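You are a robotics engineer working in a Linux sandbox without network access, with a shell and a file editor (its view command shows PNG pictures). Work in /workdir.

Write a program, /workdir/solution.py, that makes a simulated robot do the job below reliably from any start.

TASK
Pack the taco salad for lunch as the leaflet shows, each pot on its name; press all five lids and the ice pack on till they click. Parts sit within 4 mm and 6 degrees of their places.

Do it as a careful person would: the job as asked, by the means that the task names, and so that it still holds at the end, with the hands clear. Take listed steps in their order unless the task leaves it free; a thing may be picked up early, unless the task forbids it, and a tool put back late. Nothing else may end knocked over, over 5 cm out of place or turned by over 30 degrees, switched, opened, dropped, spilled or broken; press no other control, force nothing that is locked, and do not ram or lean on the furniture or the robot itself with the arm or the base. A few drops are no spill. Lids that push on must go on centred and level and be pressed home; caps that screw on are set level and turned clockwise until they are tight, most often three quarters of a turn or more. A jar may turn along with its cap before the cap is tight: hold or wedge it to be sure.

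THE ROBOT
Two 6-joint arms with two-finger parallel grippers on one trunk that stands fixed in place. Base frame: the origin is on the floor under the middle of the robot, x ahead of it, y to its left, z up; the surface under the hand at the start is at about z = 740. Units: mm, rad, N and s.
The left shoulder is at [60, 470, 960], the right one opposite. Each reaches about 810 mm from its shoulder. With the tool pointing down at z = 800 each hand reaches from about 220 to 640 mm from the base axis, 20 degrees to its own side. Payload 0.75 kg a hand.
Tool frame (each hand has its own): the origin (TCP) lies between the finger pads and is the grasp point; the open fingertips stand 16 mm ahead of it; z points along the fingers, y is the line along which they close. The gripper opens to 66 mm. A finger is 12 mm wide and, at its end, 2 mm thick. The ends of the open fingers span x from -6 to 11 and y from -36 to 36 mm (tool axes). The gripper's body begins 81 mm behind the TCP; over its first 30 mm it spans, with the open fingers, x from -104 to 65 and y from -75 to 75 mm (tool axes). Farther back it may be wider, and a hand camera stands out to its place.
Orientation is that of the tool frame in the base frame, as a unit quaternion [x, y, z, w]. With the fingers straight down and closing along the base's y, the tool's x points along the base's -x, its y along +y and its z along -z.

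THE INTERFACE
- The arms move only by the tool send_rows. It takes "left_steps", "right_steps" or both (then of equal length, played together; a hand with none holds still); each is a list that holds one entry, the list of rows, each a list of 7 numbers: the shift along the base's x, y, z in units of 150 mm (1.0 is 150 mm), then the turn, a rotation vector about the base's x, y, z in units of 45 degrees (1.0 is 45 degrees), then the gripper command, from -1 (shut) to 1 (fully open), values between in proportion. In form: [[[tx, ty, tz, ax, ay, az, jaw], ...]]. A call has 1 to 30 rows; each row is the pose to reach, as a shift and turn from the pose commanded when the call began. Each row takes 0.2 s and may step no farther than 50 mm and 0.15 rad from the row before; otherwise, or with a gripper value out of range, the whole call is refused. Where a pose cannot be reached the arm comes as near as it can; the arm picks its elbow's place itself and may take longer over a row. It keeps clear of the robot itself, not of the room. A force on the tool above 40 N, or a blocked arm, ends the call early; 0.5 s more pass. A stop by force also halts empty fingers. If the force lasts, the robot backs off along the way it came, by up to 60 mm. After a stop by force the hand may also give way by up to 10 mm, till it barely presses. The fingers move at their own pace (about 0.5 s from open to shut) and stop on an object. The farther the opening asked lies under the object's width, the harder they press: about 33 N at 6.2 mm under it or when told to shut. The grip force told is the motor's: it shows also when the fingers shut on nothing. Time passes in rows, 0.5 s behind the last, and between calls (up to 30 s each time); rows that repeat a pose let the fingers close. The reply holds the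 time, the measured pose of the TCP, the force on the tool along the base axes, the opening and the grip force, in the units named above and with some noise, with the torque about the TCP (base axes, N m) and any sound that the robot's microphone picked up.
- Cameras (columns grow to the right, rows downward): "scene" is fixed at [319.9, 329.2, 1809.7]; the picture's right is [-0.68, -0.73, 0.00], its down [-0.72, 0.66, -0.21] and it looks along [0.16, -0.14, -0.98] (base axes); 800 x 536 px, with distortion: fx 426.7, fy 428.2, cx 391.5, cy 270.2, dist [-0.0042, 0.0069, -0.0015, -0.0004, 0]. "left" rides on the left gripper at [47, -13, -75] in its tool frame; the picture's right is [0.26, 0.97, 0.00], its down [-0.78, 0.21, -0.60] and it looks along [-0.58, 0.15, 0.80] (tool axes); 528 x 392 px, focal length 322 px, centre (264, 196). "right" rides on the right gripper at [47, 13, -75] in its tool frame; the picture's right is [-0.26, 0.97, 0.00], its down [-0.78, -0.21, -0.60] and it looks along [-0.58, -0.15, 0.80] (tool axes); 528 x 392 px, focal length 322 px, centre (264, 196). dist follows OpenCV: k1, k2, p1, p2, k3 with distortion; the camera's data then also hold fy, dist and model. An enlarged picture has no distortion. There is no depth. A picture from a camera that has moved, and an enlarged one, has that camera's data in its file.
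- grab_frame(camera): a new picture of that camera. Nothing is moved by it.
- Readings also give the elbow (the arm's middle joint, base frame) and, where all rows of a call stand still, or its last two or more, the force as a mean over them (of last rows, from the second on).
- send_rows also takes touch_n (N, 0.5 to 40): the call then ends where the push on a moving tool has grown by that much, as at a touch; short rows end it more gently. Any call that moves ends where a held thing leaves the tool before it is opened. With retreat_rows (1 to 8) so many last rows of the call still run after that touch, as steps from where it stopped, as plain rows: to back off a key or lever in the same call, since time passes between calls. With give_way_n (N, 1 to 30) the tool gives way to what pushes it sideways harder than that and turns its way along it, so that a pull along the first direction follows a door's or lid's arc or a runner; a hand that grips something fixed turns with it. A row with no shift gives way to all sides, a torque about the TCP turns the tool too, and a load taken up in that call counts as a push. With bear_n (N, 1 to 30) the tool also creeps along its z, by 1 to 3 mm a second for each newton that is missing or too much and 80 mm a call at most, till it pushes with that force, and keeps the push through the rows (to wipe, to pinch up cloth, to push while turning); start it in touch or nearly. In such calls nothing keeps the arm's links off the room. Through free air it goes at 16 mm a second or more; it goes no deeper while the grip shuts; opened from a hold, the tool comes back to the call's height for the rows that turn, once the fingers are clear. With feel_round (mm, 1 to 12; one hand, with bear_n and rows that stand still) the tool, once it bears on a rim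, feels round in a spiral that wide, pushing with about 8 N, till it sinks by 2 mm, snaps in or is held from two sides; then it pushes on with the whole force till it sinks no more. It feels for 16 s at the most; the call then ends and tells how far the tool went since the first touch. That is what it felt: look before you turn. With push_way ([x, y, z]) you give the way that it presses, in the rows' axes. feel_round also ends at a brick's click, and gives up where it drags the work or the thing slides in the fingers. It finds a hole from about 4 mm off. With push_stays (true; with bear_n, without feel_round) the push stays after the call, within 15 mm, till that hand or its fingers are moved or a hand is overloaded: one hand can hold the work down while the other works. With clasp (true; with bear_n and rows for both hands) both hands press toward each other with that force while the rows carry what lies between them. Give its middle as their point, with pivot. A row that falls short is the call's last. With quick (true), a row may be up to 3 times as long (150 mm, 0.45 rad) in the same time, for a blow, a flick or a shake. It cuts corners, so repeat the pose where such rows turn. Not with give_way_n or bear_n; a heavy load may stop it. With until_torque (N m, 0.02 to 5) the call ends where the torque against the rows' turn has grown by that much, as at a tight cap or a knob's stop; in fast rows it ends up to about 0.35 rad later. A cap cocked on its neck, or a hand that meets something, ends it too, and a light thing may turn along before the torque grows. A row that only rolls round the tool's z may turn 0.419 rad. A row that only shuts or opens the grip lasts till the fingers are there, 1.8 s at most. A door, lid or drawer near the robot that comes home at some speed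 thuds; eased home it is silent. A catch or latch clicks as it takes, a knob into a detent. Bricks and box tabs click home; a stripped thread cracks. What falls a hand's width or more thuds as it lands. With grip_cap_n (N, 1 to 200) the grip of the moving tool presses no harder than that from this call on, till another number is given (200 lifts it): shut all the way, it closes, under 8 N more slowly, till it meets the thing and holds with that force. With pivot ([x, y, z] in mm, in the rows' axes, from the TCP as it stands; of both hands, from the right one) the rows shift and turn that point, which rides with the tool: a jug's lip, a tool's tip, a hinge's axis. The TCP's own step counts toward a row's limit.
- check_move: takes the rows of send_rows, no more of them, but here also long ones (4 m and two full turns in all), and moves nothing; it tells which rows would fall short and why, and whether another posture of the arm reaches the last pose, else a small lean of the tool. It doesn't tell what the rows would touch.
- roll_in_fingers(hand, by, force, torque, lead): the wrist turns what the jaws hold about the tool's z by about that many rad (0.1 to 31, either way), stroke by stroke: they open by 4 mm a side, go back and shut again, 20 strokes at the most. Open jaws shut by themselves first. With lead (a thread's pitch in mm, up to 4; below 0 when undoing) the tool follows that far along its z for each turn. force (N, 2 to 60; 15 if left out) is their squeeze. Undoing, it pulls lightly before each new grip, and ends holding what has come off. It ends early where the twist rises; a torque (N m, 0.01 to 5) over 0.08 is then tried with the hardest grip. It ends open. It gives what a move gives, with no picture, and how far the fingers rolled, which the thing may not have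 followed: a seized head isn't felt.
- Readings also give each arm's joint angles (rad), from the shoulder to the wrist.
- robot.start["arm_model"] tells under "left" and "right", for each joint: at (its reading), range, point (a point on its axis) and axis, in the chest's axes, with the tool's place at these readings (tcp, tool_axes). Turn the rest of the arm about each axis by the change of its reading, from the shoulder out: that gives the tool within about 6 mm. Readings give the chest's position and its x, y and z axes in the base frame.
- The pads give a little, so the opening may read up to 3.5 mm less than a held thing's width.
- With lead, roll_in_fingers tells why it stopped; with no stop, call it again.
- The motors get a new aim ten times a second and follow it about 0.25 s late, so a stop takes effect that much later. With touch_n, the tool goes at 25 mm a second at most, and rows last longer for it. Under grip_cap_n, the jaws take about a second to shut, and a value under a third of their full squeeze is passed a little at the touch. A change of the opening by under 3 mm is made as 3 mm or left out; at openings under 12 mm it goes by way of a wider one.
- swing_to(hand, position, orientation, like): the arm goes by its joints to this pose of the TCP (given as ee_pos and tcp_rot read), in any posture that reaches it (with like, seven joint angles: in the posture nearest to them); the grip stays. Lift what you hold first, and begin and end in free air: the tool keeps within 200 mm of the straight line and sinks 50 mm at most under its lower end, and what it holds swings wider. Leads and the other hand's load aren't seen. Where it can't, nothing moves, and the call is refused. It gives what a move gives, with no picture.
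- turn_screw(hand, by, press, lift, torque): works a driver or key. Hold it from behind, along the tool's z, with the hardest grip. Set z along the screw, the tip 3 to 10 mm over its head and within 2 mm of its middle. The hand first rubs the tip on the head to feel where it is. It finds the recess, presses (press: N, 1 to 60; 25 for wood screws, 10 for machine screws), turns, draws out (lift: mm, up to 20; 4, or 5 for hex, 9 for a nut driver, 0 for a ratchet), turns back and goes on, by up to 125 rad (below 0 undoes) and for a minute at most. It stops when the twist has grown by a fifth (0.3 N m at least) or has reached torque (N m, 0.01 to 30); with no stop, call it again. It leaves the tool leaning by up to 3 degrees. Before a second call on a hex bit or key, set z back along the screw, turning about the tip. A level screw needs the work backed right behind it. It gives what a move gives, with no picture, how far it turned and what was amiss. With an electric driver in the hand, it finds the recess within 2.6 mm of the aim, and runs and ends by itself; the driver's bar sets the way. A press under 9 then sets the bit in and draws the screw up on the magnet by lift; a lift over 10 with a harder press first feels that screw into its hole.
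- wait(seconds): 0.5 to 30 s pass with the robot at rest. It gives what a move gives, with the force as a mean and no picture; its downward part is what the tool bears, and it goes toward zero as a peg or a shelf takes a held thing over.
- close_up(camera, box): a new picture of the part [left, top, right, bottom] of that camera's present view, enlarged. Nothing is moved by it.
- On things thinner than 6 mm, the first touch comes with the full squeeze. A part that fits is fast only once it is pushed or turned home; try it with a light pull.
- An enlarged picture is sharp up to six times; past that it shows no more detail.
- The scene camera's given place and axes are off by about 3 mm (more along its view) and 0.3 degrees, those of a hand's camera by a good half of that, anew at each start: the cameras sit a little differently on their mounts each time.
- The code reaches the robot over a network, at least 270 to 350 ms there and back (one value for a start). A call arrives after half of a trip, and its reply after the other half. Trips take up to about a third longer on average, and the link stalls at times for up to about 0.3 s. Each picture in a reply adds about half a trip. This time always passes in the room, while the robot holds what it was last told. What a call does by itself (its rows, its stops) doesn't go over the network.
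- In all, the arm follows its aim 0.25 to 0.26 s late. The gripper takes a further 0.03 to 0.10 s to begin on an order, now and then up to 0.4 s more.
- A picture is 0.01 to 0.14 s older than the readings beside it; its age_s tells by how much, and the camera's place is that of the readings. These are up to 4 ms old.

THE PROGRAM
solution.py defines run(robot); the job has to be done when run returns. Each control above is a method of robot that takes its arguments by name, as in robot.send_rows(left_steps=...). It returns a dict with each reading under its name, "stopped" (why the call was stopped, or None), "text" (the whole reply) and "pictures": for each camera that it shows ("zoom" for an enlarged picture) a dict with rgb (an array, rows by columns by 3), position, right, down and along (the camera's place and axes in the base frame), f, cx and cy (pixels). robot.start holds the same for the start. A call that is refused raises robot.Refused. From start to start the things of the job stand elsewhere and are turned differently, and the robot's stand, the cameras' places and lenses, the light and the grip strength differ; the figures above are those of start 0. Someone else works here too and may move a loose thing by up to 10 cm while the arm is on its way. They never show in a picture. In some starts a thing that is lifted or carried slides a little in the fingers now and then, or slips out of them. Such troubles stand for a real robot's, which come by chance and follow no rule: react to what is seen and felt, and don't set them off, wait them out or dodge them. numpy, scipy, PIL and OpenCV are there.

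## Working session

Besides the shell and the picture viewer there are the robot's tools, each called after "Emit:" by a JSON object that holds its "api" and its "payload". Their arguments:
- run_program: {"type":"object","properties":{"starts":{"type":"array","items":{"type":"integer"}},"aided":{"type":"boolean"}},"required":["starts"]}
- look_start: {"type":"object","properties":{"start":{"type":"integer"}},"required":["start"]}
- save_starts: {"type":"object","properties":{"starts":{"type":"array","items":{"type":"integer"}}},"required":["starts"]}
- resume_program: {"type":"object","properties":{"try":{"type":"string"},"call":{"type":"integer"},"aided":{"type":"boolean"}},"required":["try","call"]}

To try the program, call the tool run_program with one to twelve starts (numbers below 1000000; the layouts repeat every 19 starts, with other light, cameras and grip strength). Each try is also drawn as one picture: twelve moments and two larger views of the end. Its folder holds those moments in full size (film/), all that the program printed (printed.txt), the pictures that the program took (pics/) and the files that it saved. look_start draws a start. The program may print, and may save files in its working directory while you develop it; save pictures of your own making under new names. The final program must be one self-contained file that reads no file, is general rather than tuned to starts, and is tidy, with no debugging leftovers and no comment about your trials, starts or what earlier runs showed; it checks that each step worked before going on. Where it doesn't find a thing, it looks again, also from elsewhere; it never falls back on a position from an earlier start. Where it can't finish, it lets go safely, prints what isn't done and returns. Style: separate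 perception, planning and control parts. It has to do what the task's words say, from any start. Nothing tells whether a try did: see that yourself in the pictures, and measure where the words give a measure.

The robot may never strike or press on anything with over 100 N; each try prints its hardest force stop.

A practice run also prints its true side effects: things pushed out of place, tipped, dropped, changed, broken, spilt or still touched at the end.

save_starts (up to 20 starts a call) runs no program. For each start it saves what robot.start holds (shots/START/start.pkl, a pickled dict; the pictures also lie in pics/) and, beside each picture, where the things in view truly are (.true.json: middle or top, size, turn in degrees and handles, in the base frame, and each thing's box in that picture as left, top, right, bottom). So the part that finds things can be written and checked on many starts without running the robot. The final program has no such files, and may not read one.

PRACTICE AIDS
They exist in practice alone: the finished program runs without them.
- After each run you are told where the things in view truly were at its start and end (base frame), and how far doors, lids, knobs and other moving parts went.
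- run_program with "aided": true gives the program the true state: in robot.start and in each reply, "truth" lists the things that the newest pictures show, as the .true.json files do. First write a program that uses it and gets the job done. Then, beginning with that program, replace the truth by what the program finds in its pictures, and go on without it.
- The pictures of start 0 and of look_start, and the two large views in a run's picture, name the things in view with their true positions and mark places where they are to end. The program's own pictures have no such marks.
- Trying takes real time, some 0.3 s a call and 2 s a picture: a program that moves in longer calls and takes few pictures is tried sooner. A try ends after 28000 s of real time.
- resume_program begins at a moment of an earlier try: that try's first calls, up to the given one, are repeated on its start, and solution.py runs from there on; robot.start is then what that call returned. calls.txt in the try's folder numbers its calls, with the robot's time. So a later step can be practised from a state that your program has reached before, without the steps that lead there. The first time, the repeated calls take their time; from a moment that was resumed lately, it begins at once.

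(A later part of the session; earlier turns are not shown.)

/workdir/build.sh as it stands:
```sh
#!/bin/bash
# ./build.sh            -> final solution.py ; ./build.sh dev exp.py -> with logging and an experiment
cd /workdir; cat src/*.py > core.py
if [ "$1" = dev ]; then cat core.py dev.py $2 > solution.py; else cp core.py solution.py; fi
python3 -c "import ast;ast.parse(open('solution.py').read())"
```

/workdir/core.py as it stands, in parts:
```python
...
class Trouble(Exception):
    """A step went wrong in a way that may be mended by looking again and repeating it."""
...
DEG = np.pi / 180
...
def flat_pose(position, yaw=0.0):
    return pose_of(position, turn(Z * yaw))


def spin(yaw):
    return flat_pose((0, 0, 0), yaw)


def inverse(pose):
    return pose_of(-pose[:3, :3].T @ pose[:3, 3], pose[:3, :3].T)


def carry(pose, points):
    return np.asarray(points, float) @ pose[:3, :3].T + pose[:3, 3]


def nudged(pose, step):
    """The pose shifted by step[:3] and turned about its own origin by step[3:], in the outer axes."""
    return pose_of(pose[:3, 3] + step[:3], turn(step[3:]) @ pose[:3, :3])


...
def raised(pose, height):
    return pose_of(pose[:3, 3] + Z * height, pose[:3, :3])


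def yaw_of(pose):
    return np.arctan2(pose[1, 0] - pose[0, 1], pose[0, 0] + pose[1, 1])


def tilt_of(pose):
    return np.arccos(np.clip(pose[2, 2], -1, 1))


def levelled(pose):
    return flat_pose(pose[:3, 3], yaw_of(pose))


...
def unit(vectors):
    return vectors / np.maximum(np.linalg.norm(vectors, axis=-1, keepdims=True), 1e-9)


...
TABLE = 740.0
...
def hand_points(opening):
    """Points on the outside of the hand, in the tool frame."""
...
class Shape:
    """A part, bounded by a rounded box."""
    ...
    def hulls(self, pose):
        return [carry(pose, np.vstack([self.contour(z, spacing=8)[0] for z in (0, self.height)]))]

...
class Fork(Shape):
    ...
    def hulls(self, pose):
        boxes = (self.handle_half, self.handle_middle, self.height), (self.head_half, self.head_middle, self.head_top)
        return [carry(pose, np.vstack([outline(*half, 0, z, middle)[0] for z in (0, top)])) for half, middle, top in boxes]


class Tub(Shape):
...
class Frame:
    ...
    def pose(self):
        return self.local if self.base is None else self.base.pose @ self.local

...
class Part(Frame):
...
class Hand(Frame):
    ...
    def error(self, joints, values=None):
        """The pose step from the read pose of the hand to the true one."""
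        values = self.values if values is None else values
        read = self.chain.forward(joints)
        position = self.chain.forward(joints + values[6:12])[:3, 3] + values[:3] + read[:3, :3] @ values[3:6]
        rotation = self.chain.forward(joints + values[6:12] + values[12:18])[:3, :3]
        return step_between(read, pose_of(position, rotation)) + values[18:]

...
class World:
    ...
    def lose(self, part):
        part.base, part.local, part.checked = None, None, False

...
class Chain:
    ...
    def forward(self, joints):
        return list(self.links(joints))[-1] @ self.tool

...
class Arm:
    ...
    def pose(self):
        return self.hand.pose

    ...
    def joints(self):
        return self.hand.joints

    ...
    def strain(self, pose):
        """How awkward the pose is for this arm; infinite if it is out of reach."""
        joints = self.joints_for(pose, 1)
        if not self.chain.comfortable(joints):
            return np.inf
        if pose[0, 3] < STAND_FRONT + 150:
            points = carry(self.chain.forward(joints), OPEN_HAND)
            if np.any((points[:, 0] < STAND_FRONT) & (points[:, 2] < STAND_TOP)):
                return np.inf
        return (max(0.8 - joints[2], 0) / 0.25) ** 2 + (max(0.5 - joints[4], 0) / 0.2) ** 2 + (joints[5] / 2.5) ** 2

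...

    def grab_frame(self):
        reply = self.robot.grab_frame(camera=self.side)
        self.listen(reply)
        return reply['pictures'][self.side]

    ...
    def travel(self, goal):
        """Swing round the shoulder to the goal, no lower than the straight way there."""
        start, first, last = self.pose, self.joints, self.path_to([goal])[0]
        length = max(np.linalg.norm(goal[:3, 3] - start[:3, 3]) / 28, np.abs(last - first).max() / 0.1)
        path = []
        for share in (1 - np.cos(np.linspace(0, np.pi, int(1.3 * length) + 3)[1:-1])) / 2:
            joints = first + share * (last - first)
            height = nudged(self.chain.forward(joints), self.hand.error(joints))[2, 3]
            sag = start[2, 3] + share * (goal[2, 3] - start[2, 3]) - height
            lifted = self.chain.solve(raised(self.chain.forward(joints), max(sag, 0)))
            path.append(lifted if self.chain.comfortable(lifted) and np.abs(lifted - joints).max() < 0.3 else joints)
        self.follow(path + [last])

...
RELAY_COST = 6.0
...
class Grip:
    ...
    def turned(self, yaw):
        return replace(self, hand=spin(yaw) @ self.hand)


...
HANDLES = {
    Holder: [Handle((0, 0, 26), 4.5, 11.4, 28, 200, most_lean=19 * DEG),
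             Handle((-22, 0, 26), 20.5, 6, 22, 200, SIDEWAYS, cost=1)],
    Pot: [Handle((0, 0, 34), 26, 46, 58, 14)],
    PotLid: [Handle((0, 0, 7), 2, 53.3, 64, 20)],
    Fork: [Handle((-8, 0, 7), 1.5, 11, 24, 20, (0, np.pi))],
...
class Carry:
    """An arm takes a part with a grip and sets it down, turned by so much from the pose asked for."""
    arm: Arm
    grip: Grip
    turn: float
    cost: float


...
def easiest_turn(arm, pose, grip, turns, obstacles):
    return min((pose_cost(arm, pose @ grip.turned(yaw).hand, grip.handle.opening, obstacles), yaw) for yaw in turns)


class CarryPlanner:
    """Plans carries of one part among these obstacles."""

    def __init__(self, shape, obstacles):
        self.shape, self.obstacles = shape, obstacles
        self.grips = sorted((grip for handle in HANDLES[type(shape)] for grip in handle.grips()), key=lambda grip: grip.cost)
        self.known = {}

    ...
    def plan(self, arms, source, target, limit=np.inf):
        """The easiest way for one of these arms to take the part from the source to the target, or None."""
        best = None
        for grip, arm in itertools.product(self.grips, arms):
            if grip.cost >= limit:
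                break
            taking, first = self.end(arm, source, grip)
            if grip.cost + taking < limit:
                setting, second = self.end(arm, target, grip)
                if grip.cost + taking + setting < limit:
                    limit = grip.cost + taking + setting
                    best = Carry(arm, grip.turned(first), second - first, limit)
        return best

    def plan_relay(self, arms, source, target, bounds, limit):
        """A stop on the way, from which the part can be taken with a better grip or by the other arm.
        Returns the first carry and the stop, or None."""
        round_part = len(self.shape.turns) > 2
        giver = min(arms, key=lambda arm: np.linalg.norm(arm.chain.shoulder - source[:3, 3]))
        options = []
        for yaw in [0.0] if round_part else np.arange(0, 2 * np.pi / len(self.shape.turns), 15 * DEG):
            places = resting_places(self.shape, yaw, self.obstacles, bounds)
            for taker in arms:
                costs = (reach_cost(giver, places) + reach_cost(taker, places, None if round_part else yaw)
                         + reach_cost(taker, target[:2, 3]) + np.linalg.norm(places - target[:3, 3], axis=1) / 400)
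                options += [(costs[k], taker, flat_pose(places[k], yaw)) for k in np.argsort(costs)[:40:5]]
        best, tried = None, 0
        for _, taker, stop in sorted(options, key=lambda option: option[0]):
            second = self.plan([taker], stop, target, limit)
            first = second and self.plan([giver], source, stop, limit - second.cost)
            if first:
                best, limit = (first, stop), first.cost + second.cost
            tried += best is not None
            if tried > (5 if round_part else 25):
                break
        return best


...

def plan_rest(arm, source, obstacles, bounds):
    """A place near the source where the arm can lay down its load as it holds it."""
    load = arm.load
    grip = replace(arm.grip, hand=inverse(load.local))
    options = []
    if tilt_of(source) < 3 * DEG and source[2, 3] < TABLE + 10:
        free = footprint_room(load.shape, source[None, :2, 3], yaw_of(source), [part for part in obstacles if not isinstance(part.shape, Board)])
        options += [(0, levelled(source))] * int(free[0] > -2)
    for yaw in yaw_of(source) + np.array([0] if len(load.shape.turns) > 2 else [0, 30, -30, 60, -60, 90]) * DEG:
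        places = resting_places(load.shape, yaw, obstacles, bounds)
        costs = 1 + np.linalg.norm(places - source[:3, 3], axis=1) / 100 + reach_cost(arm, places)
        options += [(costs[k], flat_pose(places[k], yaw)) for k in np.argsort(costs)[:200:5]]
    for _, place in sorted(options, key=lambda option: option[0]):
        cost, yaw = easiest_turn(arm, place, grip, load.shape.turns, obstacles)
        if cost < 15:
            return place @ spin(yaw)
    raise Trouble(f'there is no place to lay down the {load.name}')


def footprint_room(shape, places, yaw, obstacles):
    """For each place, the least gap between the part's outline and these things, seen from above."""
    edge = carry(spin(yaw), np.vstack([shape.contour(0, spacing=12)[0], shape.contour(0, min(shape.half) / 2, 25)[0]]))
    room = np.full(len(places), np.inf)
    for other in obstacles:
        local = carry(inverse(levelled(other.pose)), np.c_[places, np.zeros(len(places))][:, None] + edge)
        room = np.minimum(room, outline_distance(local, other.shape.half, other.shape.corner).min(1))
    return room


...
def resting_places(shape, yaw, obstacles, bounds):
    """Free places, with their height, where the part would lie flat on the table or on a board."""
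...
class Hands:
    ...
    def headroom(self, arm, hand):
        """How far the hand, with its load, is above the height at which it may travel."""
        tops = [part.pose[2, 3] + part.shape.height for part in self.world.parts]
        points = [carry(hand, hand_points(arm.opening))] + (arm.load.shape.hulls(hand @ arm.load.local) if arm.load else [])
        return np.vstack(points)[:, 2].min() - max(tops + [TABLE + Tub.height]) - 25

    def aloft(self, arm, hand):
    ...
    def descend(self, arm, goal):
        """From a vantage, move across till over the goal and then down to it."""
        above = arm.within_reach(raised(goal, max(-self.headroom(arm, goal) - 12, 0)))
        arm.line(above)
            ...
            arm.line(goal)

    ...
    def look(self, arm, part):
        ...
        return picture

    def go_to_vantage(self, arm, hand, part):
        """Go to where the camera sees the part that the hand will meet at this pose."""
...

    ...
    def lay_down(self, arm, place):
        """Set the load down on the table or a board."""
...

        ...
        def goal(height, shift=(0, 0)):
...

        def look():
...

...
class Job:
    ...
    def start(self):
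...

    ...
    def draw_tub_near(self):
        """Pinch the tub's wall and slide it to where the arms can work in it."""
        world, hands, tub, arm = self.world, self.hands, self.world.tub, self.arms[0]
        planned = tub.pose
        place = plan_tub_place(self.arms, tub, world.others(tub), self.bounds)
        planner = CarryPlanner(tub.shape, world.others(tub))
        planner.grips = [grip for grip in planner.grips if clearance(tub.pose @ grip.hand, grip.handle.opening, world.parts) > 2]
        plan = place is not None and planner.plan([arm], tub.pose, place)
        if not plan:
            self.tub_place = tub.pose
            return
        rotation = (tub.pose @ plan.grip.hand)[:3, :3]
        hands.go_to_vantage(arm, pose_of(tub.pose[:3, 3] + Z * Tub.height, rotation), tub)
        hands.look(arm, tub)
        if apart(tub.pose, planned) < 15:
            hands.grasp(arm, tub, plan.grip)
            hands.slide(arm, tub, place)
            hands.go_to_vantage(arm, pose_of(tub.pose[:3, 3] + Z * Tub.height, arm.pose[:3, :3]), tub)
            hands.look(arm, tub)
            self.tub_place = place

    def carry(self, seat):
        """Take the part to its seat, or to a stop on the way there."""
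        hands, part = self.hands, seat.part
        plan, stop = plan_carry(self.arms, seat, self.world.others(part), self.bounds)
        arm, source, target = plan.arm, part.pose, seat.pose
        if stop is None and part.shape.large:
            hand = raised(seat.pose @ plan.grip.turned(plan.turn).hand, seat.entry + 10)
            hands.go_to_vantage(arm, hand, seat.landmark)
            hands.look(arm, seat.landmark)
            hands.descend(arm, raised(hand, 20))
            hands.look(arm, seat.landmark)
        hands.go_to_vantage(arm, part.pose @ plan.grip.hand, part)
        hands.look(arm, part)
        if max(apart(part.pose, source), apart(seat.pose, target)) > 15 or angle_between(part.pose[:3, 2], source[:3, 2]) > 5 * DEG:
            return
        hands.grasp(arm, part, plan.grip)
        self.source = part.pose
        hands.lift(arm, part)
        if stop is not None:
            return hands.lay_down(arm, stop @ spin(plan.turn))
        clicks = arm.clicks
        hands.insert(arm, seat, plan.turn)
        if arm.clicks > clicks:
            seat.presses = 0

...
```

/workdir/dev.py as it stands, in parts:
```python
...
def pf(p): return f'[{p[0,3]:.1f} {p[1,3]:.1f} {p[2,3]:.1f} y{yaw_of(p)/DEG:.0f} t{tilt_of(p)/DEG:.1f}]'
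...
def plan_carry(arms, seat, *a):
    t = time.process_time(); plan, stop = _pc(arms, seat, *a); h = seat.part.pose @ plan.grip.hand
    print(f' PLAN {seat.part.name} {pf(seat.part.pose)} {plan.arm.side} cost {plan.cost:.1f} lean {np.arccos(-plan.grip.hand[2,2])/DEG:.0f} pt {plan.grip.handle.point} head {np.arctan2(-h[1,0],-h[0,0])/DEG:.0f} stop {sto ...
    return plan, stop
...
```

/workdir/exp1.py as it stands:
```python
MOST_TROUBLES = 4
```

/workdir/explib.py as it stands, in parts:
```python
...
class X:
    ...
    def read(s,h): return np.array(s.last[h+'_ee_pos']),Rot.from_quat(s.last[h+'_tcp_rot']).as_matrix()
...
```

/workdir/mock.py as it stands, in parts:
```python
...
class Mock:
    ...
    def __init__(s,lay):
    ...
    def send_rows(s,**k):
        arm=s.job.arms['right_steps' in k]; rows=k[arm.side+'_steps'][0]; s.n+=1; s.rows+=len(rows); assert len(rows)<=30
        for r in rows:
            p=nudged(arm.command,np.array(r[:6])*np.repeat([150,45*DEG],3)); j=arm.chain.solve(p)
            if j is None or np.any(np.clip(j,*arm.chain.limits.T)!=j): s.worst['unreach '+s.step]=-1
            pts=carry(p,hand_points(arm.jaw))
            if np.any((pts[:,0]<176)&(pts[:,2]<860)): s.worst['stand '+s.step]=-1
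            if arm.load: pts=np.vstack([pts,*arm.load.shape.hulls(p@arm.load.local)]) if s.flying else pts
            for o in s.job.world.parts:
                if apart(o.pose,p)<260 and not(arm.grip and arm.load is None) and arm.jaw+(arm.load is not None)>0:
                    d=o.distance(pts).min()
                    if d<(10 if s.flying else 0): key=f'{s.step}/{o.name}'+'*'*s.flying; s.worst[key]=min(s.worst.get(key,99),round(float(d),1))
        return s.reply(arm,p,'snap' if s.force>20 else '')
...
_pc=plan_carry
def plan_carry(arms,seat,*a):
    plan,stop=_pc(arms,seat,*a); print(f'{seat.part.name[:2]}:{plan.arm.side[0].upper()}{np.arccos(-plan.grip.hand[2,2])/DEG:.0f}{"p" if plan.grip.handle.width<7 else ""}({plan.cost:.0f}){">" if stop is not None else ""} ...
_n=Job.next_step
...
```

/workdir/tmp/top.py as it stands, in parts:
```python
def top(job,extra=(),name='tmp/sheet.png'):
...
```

View /workdir/tmp/sheet.png

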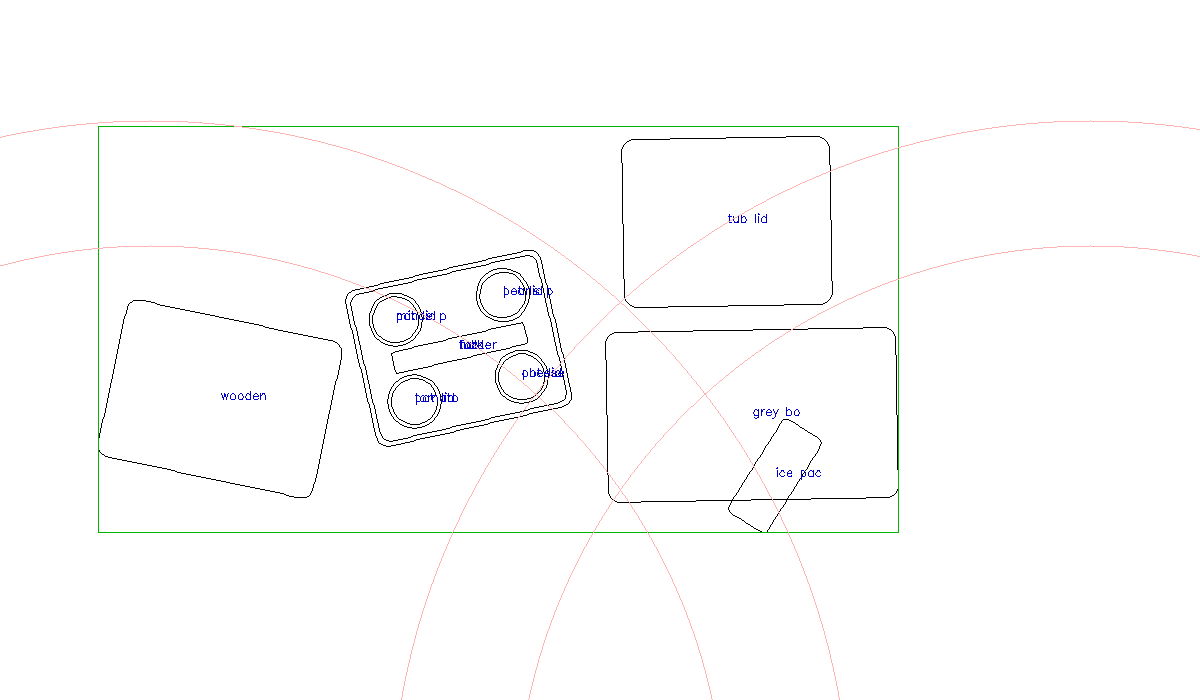

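```bash
cd /workdir && cat > tmp/ed.py <<'E'
def sub(p,old,new):
    p=F.get(p,p); s=open(p).read(); assert s.count(old)==1,(p,old,s.count(old)); open(p,'w').write(s.replace(old,new))
def between(p,a,b,new):
    p=F.get(p,p); s=open(p).read(); i=s.index(a); j=s.index(b,i) if b else len(s); open(p,'w').write(s[:i]+new+s[j:])
import glob
F={f.split('/')[-1][:2]:f for f in glob.glob('/workdir/src/*.py')}
E
python3 - <<'E'
exec(open('/workdir/tmp/ed.py').read())
between('50',"        return (max(0.8 - joints[2], 0) / 0.25) ** 2","    def grab_frame(self):",'''        beyond = np.array([(0.8 - joints[2]) / 0.25, (0.5 - joints[4]) / 0.2, (abs(joints[5]) - 2.2) / 0.25])
        return np.sum(np.maximum(beyond, 0) ** 2) + (joints[5] / 2.5) ** 2

    def within_reach(self, pose):
        """The pose, drawn toward the shoulder or pushed away from it as little as it takes to reach it,
        and turned about the vertical if that is not enough."""
        inward = unit((self.chain.shoulder - pose[:3, 3]) * [1, 1, 0])
        for swivel, shift in itertools.product((0, 0.3, -0.3, 0.7, -0.7), sorted(np.arange(-120, 160, 4), key=abs)):
            shifted = nudged(pose, np.r_[shift * inward, swivel * Z])
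            if self.strain(shifted) < np.inf:
                return shifted
        raise Trouble(f'the {self.side} arm cannot take that pose')

    def underside(self, pose):
        """The height of the lowest point of the hand and its load at this pose."""
        load = self.load.shape.hulls(pose @ self.load.local) if self.load else []
        return np.vstack([carry(pose, hand_points(self.opening)), *load])[:, 2].min()

''')
sub('50','''            height = nudged(self.chain.forward(joints), self.hand.error(joints))[2, 3]
            sag = start[2, 3] + share * (goal[2, 3] - start[2, 3]) - height
''','''            height = self.underside(nudged(self.chain.forward(joints), self.hand.error(joints)))
            sag = (1 - share) * self.underside(start) + share * self.underside(goal) - height
''')
sub('65','''        points = [carry(hand, hand_points(arm.opening))] + (arm.load.shape.hulls(hand @ arm.load.local) if arm.load else [])
        return np.vstack(points)[:, 2].min() - max(tops + [TABLE + Tub.height]) - 25
''','''        return arm.underside(hand) - max(tops + [TABLE + Tub.height]) - 25
''')
between('60',"def plan_rest(","def footprint_room",'''def places_near(shape, source, obstacles, bounds):
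    """Poses at which the part could lie, the nearest to the source first."""
    options = []
    for swivel in np.array([0] if len(shape.turns) > 2 else [0, 30, -30, 60, -60, 90]) * DEG:
        places = resting_places(shape, yaw_of(source) + swivel, obstacles, bounds)
        costs = np.linalg.norm(places - source[:3, 3], axis=1) + 30 * abs(swivel)
        options += [(costs[k], flat_pose(places[k], yaw_of(source) + swivel)) for k in np.argsort(costs)[:300:5]]
    return [place for _, place in sorted(options, key=lambda option: option[0])]


def plan_rest(arm, source, obstacles, bounds):
    """A place where the arm can lay down its load as it holds it: where it took it, or near there."""
    load = arm.load
    grip = replace(arm.grip, hand=inverse(load.local))
    things = [part for part in obstacles if not isinstance(part.shape, Board)]
    fit_source = (tilt_of(source) < 3 * DEG and source[2, 3] < TABLE + 10
                  and footprint_room(load.shape, source[None, :2, 3], yaw_of(source), things)[0] > -2)
    for place in [levelled(source)] * int(fit_source) + places_near(load.shape, source, obstacles, bounds):
        cost, yaw = easiest_turn(arm, place, grip, load.shape.turns, obstacles)
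        if cost < 15:
            return place @ spin(yaw)
    raise Trouble(f'there is no place to lay down the {load.name}')


''')
between('60',"def plan_carry(",None,'''def plan_clearing(arms, seat, obstacles, bounds):
    """A carry that takes a small loose part off the stop which the seat's part needs, or None."""
    part = seat.part
    for blocker in [other for other in obstacles if other.base is None and not other.shape.large]:
        others = [other for other in obstacles if other is not blocker]
        relay = CarryPlanner(part, others).plan_relay(arms, seat.pose, bounds, np.inf)
        if relay:
            reserved = Part('stop', Shape())
            reserved.local, reserved.shape.half = relay.target, np.add(part.shape.half, 10)
            planner = CarryPlanner(blocker, others + [part])
            places = places_near(blocker.shape, blocker.pose, others + [part, reserved], bounds)
            plan = next(filter(None, (planner.plan(arms, blocker.pose, place, 10) for place in places)), None)
            if plan:
                return plan
    return None


def plan_carry(arms, seat, obstacles, bounds):
    """The next carry on the way to filling this seat, and whether it ends there."""
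    planner = CarryPlanner(seat.part, obstacles)
    direct = planner.plan(arms, seat.part.pose, seat.pose)
    limit = direct.cost - RELAY_COST if direct else np.inf
    plan = limit > 2 and planner.plan_relay(arms, seat.pose, bounds, limit) or direct or plan_clearing(arms, seat, obstacles, bounds)
    if not plan:
        raise Trouble(f'there is no way to carry the {seat.part.name}')
    return plan, plan is direct
''')
sub('60','''    """An arm takes a part with a grip and sets it down, turned by so much from the pose asked for."""
    arm: Arm
    grip: Grip
    turn: float
''','''    """An arm takes a part with a grip and sets it down, turned by so much from the target."""
    part: Part
    arm: Arm
    grip: Grip
    target: np.ndarray
    turn: float
''')
sub('60','''    def __init__(self, shape, obstacles):
        self.shape, self.obstacles = shape, obstacles
        self.grips = sorted((grip for handle in HANDLES[type(shape)] for''','''    def __init__(self, part, obstacles):
        self.part, self.shape, self.obstacles = part, part.shape, obstacles
        self.grips = sorted((grip for handle in HANDLES[type(self.shape)] for''')
sub('60',"best = Carry(arm, grip.turned(first), second - first, limit)","best = Carry(self.part, arm, grip.turned(first), target, second - first, limit)")
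sub('60','''    def plan_relay(self, arms, source, target, bounds, limit):
        """A stop on the way, from which the part can be taken with a better grip or by the other arm.
        Returns the first carry and the stop, or None."""
        round_part = len(self.shape.turns) > 2
''','''    def plan_relay(self, arms, target, bounds, limit):
        """A carry to a stop on the way, from which the part can be taken with a better grip or by the
        other arm; or None."""
        source, round_part = self.part.pose, len(self.shape.turns) > 2
''')
sub('60',"best, limit = (first, stop), first.cost + second.cost","best, limit = first, first.cost + second.cost")
sub('70',"CarryPlanner(tub.shape, world.others(tub))","CarryPlanner(tub, world.others(tub))")
between('70',"    def carry(self, seat):","        hands.go_to_vantage(arm, part.pose @ plan.grip.hand, part)",'''    def carry(self, seat):
        """Take the part to its seat, or do the next carry that this calls for."""
        plan, final = plan_carry(self.arms, seat, self.world.others(seat.part), self.bounds)
        hands, arm, part = self.hands, plan.arm, plan.part
        source, target = part.pose, seat.pose
        if final and part.shape.large:
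            hand = raised(seat.pose @ plan.grip.turned(plan.turn).hand, seat.entry + 10)
            hands.go_to_vantage(arm, hand, seat.landmark)
            hands.look(arm, seat.landmark)
            hands.descend(arm, raised(hand, 20))
            hands.look(arm, seat.landmark)
''')
sub('70','''        if stop is not None:
            return hands.lay_down(arm, stop @ spin(plan.turn))
''','''        if not final:
            return hands.lay_down(arm, plan.target @ spin(plan.turn))
''')
sub('/workdir/mock.py','''plan,stop=_pc(arms,seat,*a); print(f'{seat.part.name[:2]}''','''plan,stop=_pc(arms,seat,*a); print(f'{plan.part.name[:2]}''')
sub('/workdir/mock.py','''{">" if stop is not None else ""}''','''{"" if stop else ">"}''')
sub('/workdir/mock.py',"if d<(10 if s.flying else 0):","if d<(10 if s.flying else 0) and not ('pot lid' in s.step and 'pot' in o.name and d>-7):")
sub('/workdir/dev.py',"h = seat.part.pose @ plan.grip.hand","h = plan.part.pose @ plan.grip.hand")
sub('/workdir/dev.py',"PLAN {seat.part.name} {pf(seat.part.pose)}","PLAN {plan.part.name} {pf(plan.part.pose)}")
sub('/workdir/dev.py',"stop {stop is not None and pf(stop)}","stop {not stop and pf(plan.target)}")
E
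./r -c pass; (python3 mock.py 0 1 2 3 4 5 6 7 8 > tmp/m1.txt 2>&1 &  python3 mock.py 9 10 11 12 13 14 15 16 17 18 > tmp/m2.txt 2>&1; wait); cat tmp/m1.txt tmp/m2.txt | cut -c1-230
```

```text
0 ho:L6p(1) mi:L18(1) be:L12(1) to:L18(2) ch:L6(2) po:L24(4) po:L18(4) po:R6(3)> po:L18(3) po:R6(3)> po:L12(3) fo:L6(2) tu:R36p(14)> tu:L24(2) ic:R12(1)> ic:L0(1) The lunch is packed.
   tub [537.2 189.8] 3 calls 449 rows 3653 {'carry tub lid/tub lid': -0.9} 26
1 ho:L12p(1) mi:L12(1) be:L12(1) to:L12(2) ch:L6(2) po:L24(9) po:R12(3)> po:L30(6) po:R24(6) po:R12(3)> po:L30(6) fo:L30(6) tu:R30p(10)> tu:L24(4) ic:R0(0)> ic:L18(2) The lunch is packed.
   tub [448.7 127.9] 0 calls 446 rows 3743 {'carry pot lid/tub': -0.5} 22
2 ho:L0(0) mi:L12(2) be:L12(1) to:L6(2) ch:L18(1) po:R24(4) po:R12(2) po:R12(2) po:R6(3) fo:R6(5) tu:R12(1) ic:R12(2) The lunch is packed.
   tub [359.3  45.7] -74 calls 366 rows 2920 {'carry fork/tub': -1.6} 18
3 no truth wooden board
ho:L6p(1) mi:L12(1) be:L12(1) to:L18(2) ch:L6(2) po:R30(6) po:R18(4) po:R24(15) po:R6(3) fo:R24(5) tu:R30(6) ic:R24(5) The lunch is packed.
   tub [390.3  61.7] -172 calls 366 rows 3032 {'carry pot lid/wooden board': -0.5} 25
4 ho:L0(1) mi:L12(1) be:L12(1) to:L6(2) ch:L12(1) po:R24(4) po:R18(4) po:R12(2) po:R6(3) fo:R12(3) tu:R12(1) ic:R12(1) The lunch is packed.
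   tub [345.1  53.3] -88 calls 367 rows 2943 {} 20
5 ho:L6(1) mi:L12(1) be:L12(1) to:L6(2) ch:L12(2) po:R24(5) po:R24(5) po:R6(3) po:R12(2) fo:R12(2) tu:R18(2) ic:R12(1) The lunch is packed.
   tub [377.8  41.2] -93 calls 366 rows 2904 {} 18
6 ho:L0(0) mi:L12(1) be:L12(1) to:L6(2) ch:L12(2) po:R30(7) po:R30(6) po:R6(3) po:R12(3) fo:R18(3) tu:R18(1) ic:R18(2) The lunch is packed.
   tub [375.4  60.1] 89 calls 366 rows 2953 {} 19
7 ho:L0(0) mi:L12(1) be:L18(1) to:L6(2) ch:L18(2) po:R12(2) po:R12(2) po:R12(2) po:R6(3) fo:R0(2) tu:R0(0) ic:R0(1) The lunch is packed.
   tub [338.8  -8. ] -90 calls 367 rows 2889 {} 20
8 ho:L0(1) mi:L6(2) be:L12(2) to:L12(1) ch:L18(1) po:L36(9) po:R18(4) po:R24(4) po:R6(2) fo:R24(5) tu:R24(4) ic:R30(5) The lunch is packed.
   tub [422.2  57.1] -175 calls 367 rows 3037 {} 21
9 ho:L0(1) mi:L12(1) be:L12(1) to:L12(2) ch:L6(2) po:L6(2) po:L12(3) po:L24(3) po:R24(5) fo:L12(3) tu:R30p(10) ic:L24(3) The lunch is packed.
   tub [348.8 179. ] -176 calls 368 rows 2974 {} 18
10 ho:L0(1) mi:L6(2) be:L12(2) to:L12(1) ch:L18(1) po:R18(3) po:R24(3) po:R6(2) po:R6(2) fo:R12(3) tu:R18(1) ic:R18(2) The lunch is packed.
   tub [374.2  40.9] -4 calls 365 rows 2964 {} 17
11 ho:L6(1) mi:L6(2) be:L6(2) to:L18(1) ch:L24(2) po:R12(2) po:R24(3) po:R6(2) po:R6(2) fo:R0(3) tu:R18(1) ic:R12(1) The lunch is packed.
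   tub [408.   -1.4] -1 calls 365 rows 2881 {} 18
12 ho:L6(1) mi:L6(2) be:L6(2) to:L18(1) ch:L18(2) po:R0(2)> po:L30(7) po:R18(4) po:R0(2)> po:L30(6) po:R12(3) fo:R24(5) tu:R24(3) ic:R24(4) The lunch is packed.
   tub [464.8  45.8] 22 calls 403 rows 3316 {} 25
13 ho:L0(1) mi:L6(2) be:L12(2) to:L12(1) ch:L18(1) po:R24(5) po:R18(3) po:R12(3) po:R6(3) fo:R12(3) tu:R18(1) ic:R18(2) The lunch is packed.
   tub [407.1  27.1] -174 calls 369 rows 3026 {} 17
14 ho:L0(1) mi:L6(2) be:L12(2) to:L12(1) ch:L18(1) po:R12(2) po:R24(3) po:R6(2) po:R6(2) fo:R0(3) tu:R18(2) ic:R12(1) The lunch is packed.
   tub [390.8  17.4] 0 calls 361 rows 2885 {} 19
15 ho:L6(1) mi:L12(1) be:L24(2) to:L6(2) ch:L24(2) po:R12(2) po:R6(2) po:R12(2) po:R6(2) fo:R0(2) tu:R0(0) ic:R0(1) The lunch is packed.
   tub [349.7 -25.5] -89 calls 362 rows 2867 {} 19
16 ho:L0(0) mi:L12(2) be:L12(1) to:L6(2) ch:L12(1) po:R24(3) po:R12(3) po:R12(2) po:R6(3) fo:R6(2) tu:R6(0) ic:R6(1) The lunch is packed.
   tub [331.9  38. ] -89 calls 363 rows 2866 {} 19
17 ho:L6(1) mi:L6(2) be:L6(2) to:L12(1) ch:L18(1) po:R24(3) po:R12(2) po:R6(2) po:R6(3) fo:R0(3) tu:R12(1) ic:R12(1) The lunch is packed.
   tub [400.1  13.2] 180 calls 357 rows 2871 {} 18
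18 ho:L12p(1) mi:L12(1) be:L18(1) to:L6(2) ch:L6(2) po:L24(5) po:R6(3)> po:L6(4) po:R0(2)> po:L24(4) po:R6(3)> po:L6(3) fo:L0(5) ic:R6(0)> tu:R30p(8)> tu:L24(2) ic:R18(1)> ic:L0(1) The lunch is packed.
   tub [531.7 161.3] -77 calls 482 rows 3977 {} 32
```

```bash
cd /workdir
echo 'MOST_TROUBLES = 6' > exp1.py; ./build.sh dev exp1.py
```

```text
(no output)
```

Emit:
{"api": "run_program", "payload": {"starts": [19,20,22,23,26,27,28,29,31,33,35,37]}}

```text
start 19: the program ran to its end; ended at 446 s after 212 calls; force stops 0; side effects: none; picture: runs/019_start19/film.png
truly, at the start (base frame, mm): salad tub middle [625.0, 158.0, 785.0], turned -9.0 degrees; pot holder middle [652.0, 387.0, 759.0], turned -95.0 degrees; mince pot middle [426.0, 345.0, 768.0], turned -172.0 degrees; bean pot middle [396.0, 440.0, 768.0], turned -86.0 degrees; tomato pot middle [476.0, 446.0, 768.0], turned -86.0 degrees; cheese pot middle [496.0, 349.0, 768.0], turned 138.0 degrees; travel fork middle [435.0, 29.0, 751.0], turned 97.0 degrees; pot lid middle [508.0, -22.0, 753.0], turned -90.0 degrees; pot lid middle [380.0, -92.0, 753.0], turned 144.0 degrees; pot lid middle [508.0, -166.0, 753.0], turned -90.0 degrees; pot lid middle [508.0, -238.0, 753.0], turned -90.0 degrees; tub lid middle [663.0, -68.0, 751.0], turned -83.0 degrees; ice pack middle [395.0, -249.0, 758.0], turned -25.0 degrees; prep board middle [440.0, 393.0, 743.0], turned -86.0 degrees; prep board middle [463.0, -130.0, 743.0], turned -90.0 degrees
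truly, at the end (base frame, mm): salad tub middle [531.0, 192.0, 785.0], turned 3.0 degrees; pot holder middle [531.0, 193.0, 793.0], turned 3.0 degrees; mince pot middle [475.0, 232.0, 798.0], turned 147.0 degrees; bean pot middle [584.0, 237.0, 798.0], turned 7.0 degrees; tomato pot middle [476.0, 447.0, 768.0], turned -86.0 degrees; cheese pot middle [496.0, 349.0, 768.0], turned 138.0 degrees; travel fork middle [435.0, 29.0, 751.0], turned 97.0 degrees; pot lid middle [508.0, -22.0, 753.0], turned -90.0 degrees; pot lid middle [380.0, -92.0, 753.0], turned 144.0 degrees; pot lid middle [508.0, -166.0, 753.0], turned -90.0 degrees; pot lid middle [508.0, -238.0, 753.0], turned -90.0 degrees; tub lid middle [663.0, -68.0, 751.0], turned -83.0 degrees; ice pack middle [395.0, -249.0, 758.0], turned -25.0 degrees; prep board middle [440.0, 393.0, 743.0], turned -86.0 degrees
 take_stock
    self.survey()
    ~~~~~~~~~~~^^
  File "solution.py", line 2032, in survey
    missing = world.find_all(view, missing)
  File "solution.py", line 1113, in find_all
    missing = [part for part in missing if part.local is None or not self.measure(view, self.landmark(part))]
                                                                     ~~~~~~~~~~~~^^^^^^^^^^^^^^^^^^^^^^^^^^^
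  File "solution.py", line 2175, in <lambda>
    f = getattr(cls, name); setattr(cls, name, lambda self, *a, **k: show(f, self, *a, **k))
                                                                     ~~~~^^^^^^^^^^^^^^^^^^
  File "solution.py", line 2190, in _
    LAST.clear(); USED.clear(); NAME[0] = part.name; p0 = part.pose; r = f(s, picture, part)
                                                                         ~^^^^^^^^^^^^^^^^^^
  File "solution.py", line 1073, in measure
    self.absorb(picture, part, best.fit)
    ~~~~~~~~~~~^^^^^^^^^^^^^^^^^^^^^^^^^
  File "solution.py", line 2175, in <lambda>
    f = getattr(cls, name); setattr(cls, name, lambda self, *a, **k: show(f, self, *a, **k))
                                                                     ~~~~^^^^^^^^^^^^^^^^^^
  File "solution.py", line 2181, in _
    USED.append(fit); LOG['events'].append(('see', picture.tag, ident(picture.carrier), getattr(picture, 'state', None), picture.pose, ident(part), part.pose, fit.pose, fit.information, fit.pull, fit.found, fit.sought)); f(s, picture, part, fit)
                                                                                                                                                                                                                             ~^^^^^^^^^^^^^^^^^^^^^^^
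  File "solution.py", line 1044, in absorb
    self.filter.update(self.slopes(picture, part, fit.pose[:3, 3]), fit.information, fit.evidence(part.pose), noise)
    ~~~~~~~~~~~~~~~~~~^^^^^^^^^^^^^^^^^^^^^^^^^^^^^^^^^^^^^^^^^^^^^^^^^^^^^^^^^^^^^^^^^^^^^^^^^^^^^^^^^^^^^^^^^^^^^^
  File "solution.py", line 764, in update
    frame.correct(gain[slot] @ evidence)
    ~~~~~~~~~~~~~^^^^^^^^^^^^^^^^^^^^^^^
  File "solution.py", line 669, in correct
    self.local = self.local @ pose_of(step[:3], turn(step[3:]))
                 ~~~~~~~~~~~^~~~~~~~~~~~~~~~~~~~~~~~~~~~~~~~~~~
ValueError: matmul: Input operand 0 does not have enough dimensions (has 0, gufunc core with signature (n?,k),(k,m?)->(n?,m?) requires 1)
END calls 212 sim 440.5 real 384 cpu 23 troubles 1

start 20: the program ran to its end; ended at 1718 s after 810 calls; force stops 0; side effects: none; picture: runs/019_start20/film.png
truly, at the start (base frame, mm): salad tub middle [641.0, 150.0, 785.0], turned 13.0 degrees; pot holder middle [664.0, 370.0, 759.0], turned -98.0 degrees; mince pot middle [420.0, 350.0, 768.0], turned -90.0 degrees; bean pot middle [402.0, 428.0, 768.0], turned 76.0 degrees; tomato pot middle [498.0, 420.0, 768.0], turned -111.0 degrees; cheese pot middle [499.0, 313.0, 768.0], turned -177.0 degrees; travel fork middle [444.0, -59.0, 752.0], turned 90.0 degrees; pot lid middle [505.0, -21.0, 753.0], turned -89.0 degrees; pot lid middle [506.0, -93.0, 753.0], turned -89.0 degrees; pot lid middle [507.0, -165.0, 753.0], turned -89.0 degrees; pot lid middle [508.0, -237.0, 753.0], turned -89.0 degrees; tub lid middle [675.0, -105.0, 751.0], turned -87.0 degrees; ice pack middle [405.0, -193.0, 758.0], turned 146.0 degrees; prep board middle [460.0, 400.0, 743.0], turned -90.0 degrees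; prep board middle [461.0, -130.0, 743.0], turned -89.0 degrees
truly, at the end (base frame, mm): salad tub middle [455.0, 136.0, 785.0], turned 2.0 degrees; pot holder middle [455.0, 134.0, 793.0], turned -178.0 degrees; mince pot middle [513.0, 95.0, 798.0], turned -103.0 degrees; bean pot middle [402.0, 91.0, 798.0], turned -29.0 degrees; cheese pot middle [398.0, 175.0, 798.0], turned 84.0 degrees; travel fork middle [451.0, 135.0, 809.0], turned -179.0 degrees; pot lid middle [398.0, 175.0, 816.0], turned -69.0 degrees; tub lid middle [455.0, 136.0, 833.0], turned 2.0 degrees; ice pack middle [454.0, 136.0, 845.0], turned 1.0 degrees; prep board middle [460.0, 400.0, 743.0], turned -90.0 degrees
  0.1] F [-0.4 -0.4 -2.1]
  #775 l set z 868.9 err [-0.1  0.4 -0.5  0.1  0.1  0.2] F [ 1.6 -1.4 -2.1]
  #776 l set z 869.3 err [ 0.2 -0.1 -0.1 -0.  -0.  -0. ] F [ 1.9 -1.1 -1.6]
  #777 l low z 865.9 err [ 0.  -0.3  1.6 -0.  -0.  -0.1] F [-0.4 -0.3  3.4]
  #778 l low z 865.0 err [-0.2 -0.3  2.4 -0.  -0.1 -0.2] F [-2.6  3.3  1. ]
  #779 l push 6 off [-0.1 -0.4  4.6 -0.  -0.  -0.2] F [ 1.8 -1.4  6.2]
  #780 l low z 863.7 err [ 0.1 -0.4  4.3 -0.  -0.1 -0.2] F [-2.9  2.6  4.1]
  #781 l push 6 off [ 0.  -0.4  4.1 -0.  -0.1 -0.2] F [-1.5  1.6  7.2]
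   #782 see ice pack(held) True *51/52 [-1.  -0.1  0.6 -0.  -0.  -0.1] -> [451.8 136.5 839.7 y2 t0.3]
  #782 MISFIT insert ice pack side 0.7 height 1.5 turn 0.3
  #783 l push 0 off [ 0.  0.  0.  0.  0.  0.] F [-2.1  1.9  4.1]
STEP #786 t 1671 inspect ice pack
   #788 see tub lid True *93/95 [-0.5  0.7  0.4 -0.1  0.2  0.5] -> [452.1 137.5 821.2 y-178 t0.1]
   #788 see ice pack True *84/84 [-0.9  1.6  3.6  0.2  1.  -0.4] -> [451.3 138.2 841.5 y2 t0.6]
  #788 MISFIT inspect ice pack side 0.9 height 3.5 turn 0.9
STEP #788 t 1675 press ice pack
   #790 see ice pack True *84/84 [-0.2  0.3  3.7  0.1  0.1  0.1] -> [452.2 137.7 838.8 y2 t0.1]
   #792 see ice pack True *63/63 [-1.9 -0.1  3.   0.2 -0.2 -0. ] -> [451.5 137.5 839.3 y2 t0.0]
  #793 l shut -> 0.0
  #794 l set z 883.0 err [-0.8  0.4  0.1  0.1  0.1  0.2] F [-2.9  2.3 -0.7]
  #795 l low z 880.2 err [-0.6  0.3  0.2  0.   0.2 -0.1] F [-4.2  3.   0.2]
  #796 l low z 878.0 err [-0.8 -0.   1.  -0.   0.1  0.1] F [-1.3  0.9  1.3]
  #797 l low z 877.9 err [ 0.4 -0.8  1.9 -0.2 -0.2  0. ] F [-0.7 -0.3  2.9]
  #798 l push 6 off [ 0.3 -0.7  3.8 -0.2 -0.2 -0.1] F [ 1.6 -1.4  7.9]
  #799 l push 8 off [-0.  -0.8 -0.9 -0.2 -0.2  0. ] F [ 2.2 -1.5 11.6]
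  #800 l push 13 off [ 0.6 -0.7 -1.5 -0.1 -0.3 -0.1] F [ 1.1 -0.9 13.5]
  #801 l push 17 off [ 0.4 -0.5 -2.1 -0.1 -0.3 -0.1] F [-0.3 -0.1 16.9]
  #802 l push 21 off [ 0.4 -0.5 -2.5 -0.1 -0.3 -0.1] F [ 2.1 -2.  19.7]
   #803 TEXT heard: snap
  #803 l push 25 off [ 0.3 -0.5 -6.2 -0.1 -0.1  0. ] F [ 4.5 -4.  20.7]
  #804 l push 1 off [ 0.3 -0.4 -5.9 -0.1 -0.1  0. ] F [ 0.3 -0.5 10.2]
STEP #806 t 1708 inspect ice pack
   #808 see tub lid True *97/97 [ 0.3  0.5  0.1 -0.2  0.1 -0. ] -> [452.0 137.8 821.5 y-178 t0.1]
   #808 see ice pack True *43/43 [ 0.8 -0.7  1.1  0.1 -0.2  0.1] -> [452.4 137.4 833.3 y2 t0.1]
  #808 MISFIT inspect ice pack side 0.4 height -5.2 turn 0.5
The lunch is packed.
END calls 810 sim 1718.1 real 1524 cpu 76 troubles 1

start 22: the program ran to its end; ended at 1446 s after 689 calls; force stops 0; side effects: none; picture: runs/019_start22/film.png
truly, at the start (base frame, mm): salad tub middle [568.0, 89.0, 785.0], turned -172.0 degrees; pot holder middle [650.0, 345.0, 759.0], turned -90.0 degrees; mince pot middle [376.0, 285.0, 767.0], turned 84.0 degrees; bean pot middle [394.0, 380.0, 768.0], turned -48.0 degrees; tomato pot middle [507.0, 401.0, 768.0], turned -92.0 degrees; cheese pot middle [526.0, 325.0, 768.0], turned -117.0 degrees; travel fork middle [412.0, -119.0, 752.0], turned -87.0 degrees; pot lid middle [474.0, -67.0, 753.0], turned -77.0 degrees; pot lid middle [499.0, -144.0, 753.0], turned -87.0 degrees; pot lid middle [503.0, -216.0, 753.0], turned -87.0 degrees; pot lid middle [507.0, -288.0, 753.0], turned -87.0 degrees; tub lid middle [706.0, -169.0, 751.0], turned 7.0 degrees; ice pack middle [420.0, -265.0, 758.0], turned -87.0 degrees; prep board middle [456.0, -183.0, 743.0], turned -87.0 degrees; prep board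 middle [465.0, 353.0, 743.0], turned -92.0 degrees
truly, at the end (base frame, mm): salad tub middle [446.0, 59.0, 785.0], turned -165.0 degrees; pot holder middle [445.0, 59.0, 793.0], turned -166.0 degrees; mince pot middle [509.0, 32.0, 798.0], turned 158.0 degrees; bean pot middle [401.0, 5.0, 798.0], turned -144.0 degrees; tomato pot middle [488.0, 112.0, 798.0], turned -19.0 degrees; cheese pot middle [382.0, 86.0, 798.0], turned 151.0 degrees; travel fork middle [414.0, -120.0, 752.0], turned -87.0 degrees; pot lid middle [468.0, -89.0, 753.0], turned -121.0 degrees; pot lid middle [501.0, -146.0, 753.0], turned -87.0 degrees; pot lid middle [505.0, -217.0, 753.0], turned -87.0 degrees; pot lid middle [508.0, -289.0, 753.0], turned -87.0 degrees; tub lid middle [706.0, -169.0, 751.0], turned 7.0 degrees; ice pack middle [422.0, -265.0, 758.0], turned -87.0 degrees; prep board middle [465.0, 353.0, 743.0], turned -92.0 degrees
 8.7 -0.5 -0.4  0.3] F [-0.9  1.   7.7]
  #653 l push 6 off [-0.2 -0.1 14.8  0.2  0.3  0.1] F [-1.6  2.4  9.5]
  #654 l low z 783.1 err [ 1.3 -3.1  9.3 -1.  -0.4 -0.1] F [ 5.3 -6.1  7.7]
  #655 l push 6 off [ 0.5 -1.5 15.4 -0.6 -0.1  0.1] F [ 5.1 -6.3  9.9]
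  #656 l low z 784.2 err [ 1.6 -2.7 10.1 -0.6 -0.4 -0. ] F [ 1.3 -0.1  4. ]
  #657 l push 6 off [-0.1 -0.1 15.4  0.1  0.1  0.2] F [-1.8  2.5  8.4]
  #658 l low z 782.7 err [ 1.6 -2.3  8.6 -0.6 -0.3  0.3] F [-1.6  2.6  6.7]
  #659 l push 6 off [ 0.2 -0.8 15.3 -0.1  0.2  0.1] F [-1.1  1.2  9.2]
  #660 l low z 783.0 err [ 1.6 -2.4  8.9 -0.7 -0.5  0.1] F [-0.2 -1.   6.4]
  #661 l push 6 off [ 0.9 -1.4 15.3 -0.4 -0.1  0.3] F [ 3.8 -5.1  9.3]
  #662 l low z 783.1 err [ 1.5 -2.2  9.1 -0.5 -0.3  0.1] F [-2.4  3.9  6.8]
  #663 l push 6 off [ 0.1 -0.2 15.  -0.1  0.4  0. ] F [ 1.1 -1.6  9.5]
  #664 l low z 783.0 err [ 1.5 -2.1  9.1 -0.3 -0.3  0.1] F [-4.1  6.2  6. ]
  #665 l push 6 off [ 0.6 -1.2 15.3 -0.3 -0.1  0.2] F [ 3.6 -3.9 10.3]
  #666 l low z 783.5 err [ 1.3 -2.4  9.4 -0.5 -0.3  0.1] F [-6.1  7.5  4.6]
  #667 l push 6 off [-0.  -0.3 15.1  0.1  0.4  0.1] F [-2.8  3.5  7.6]
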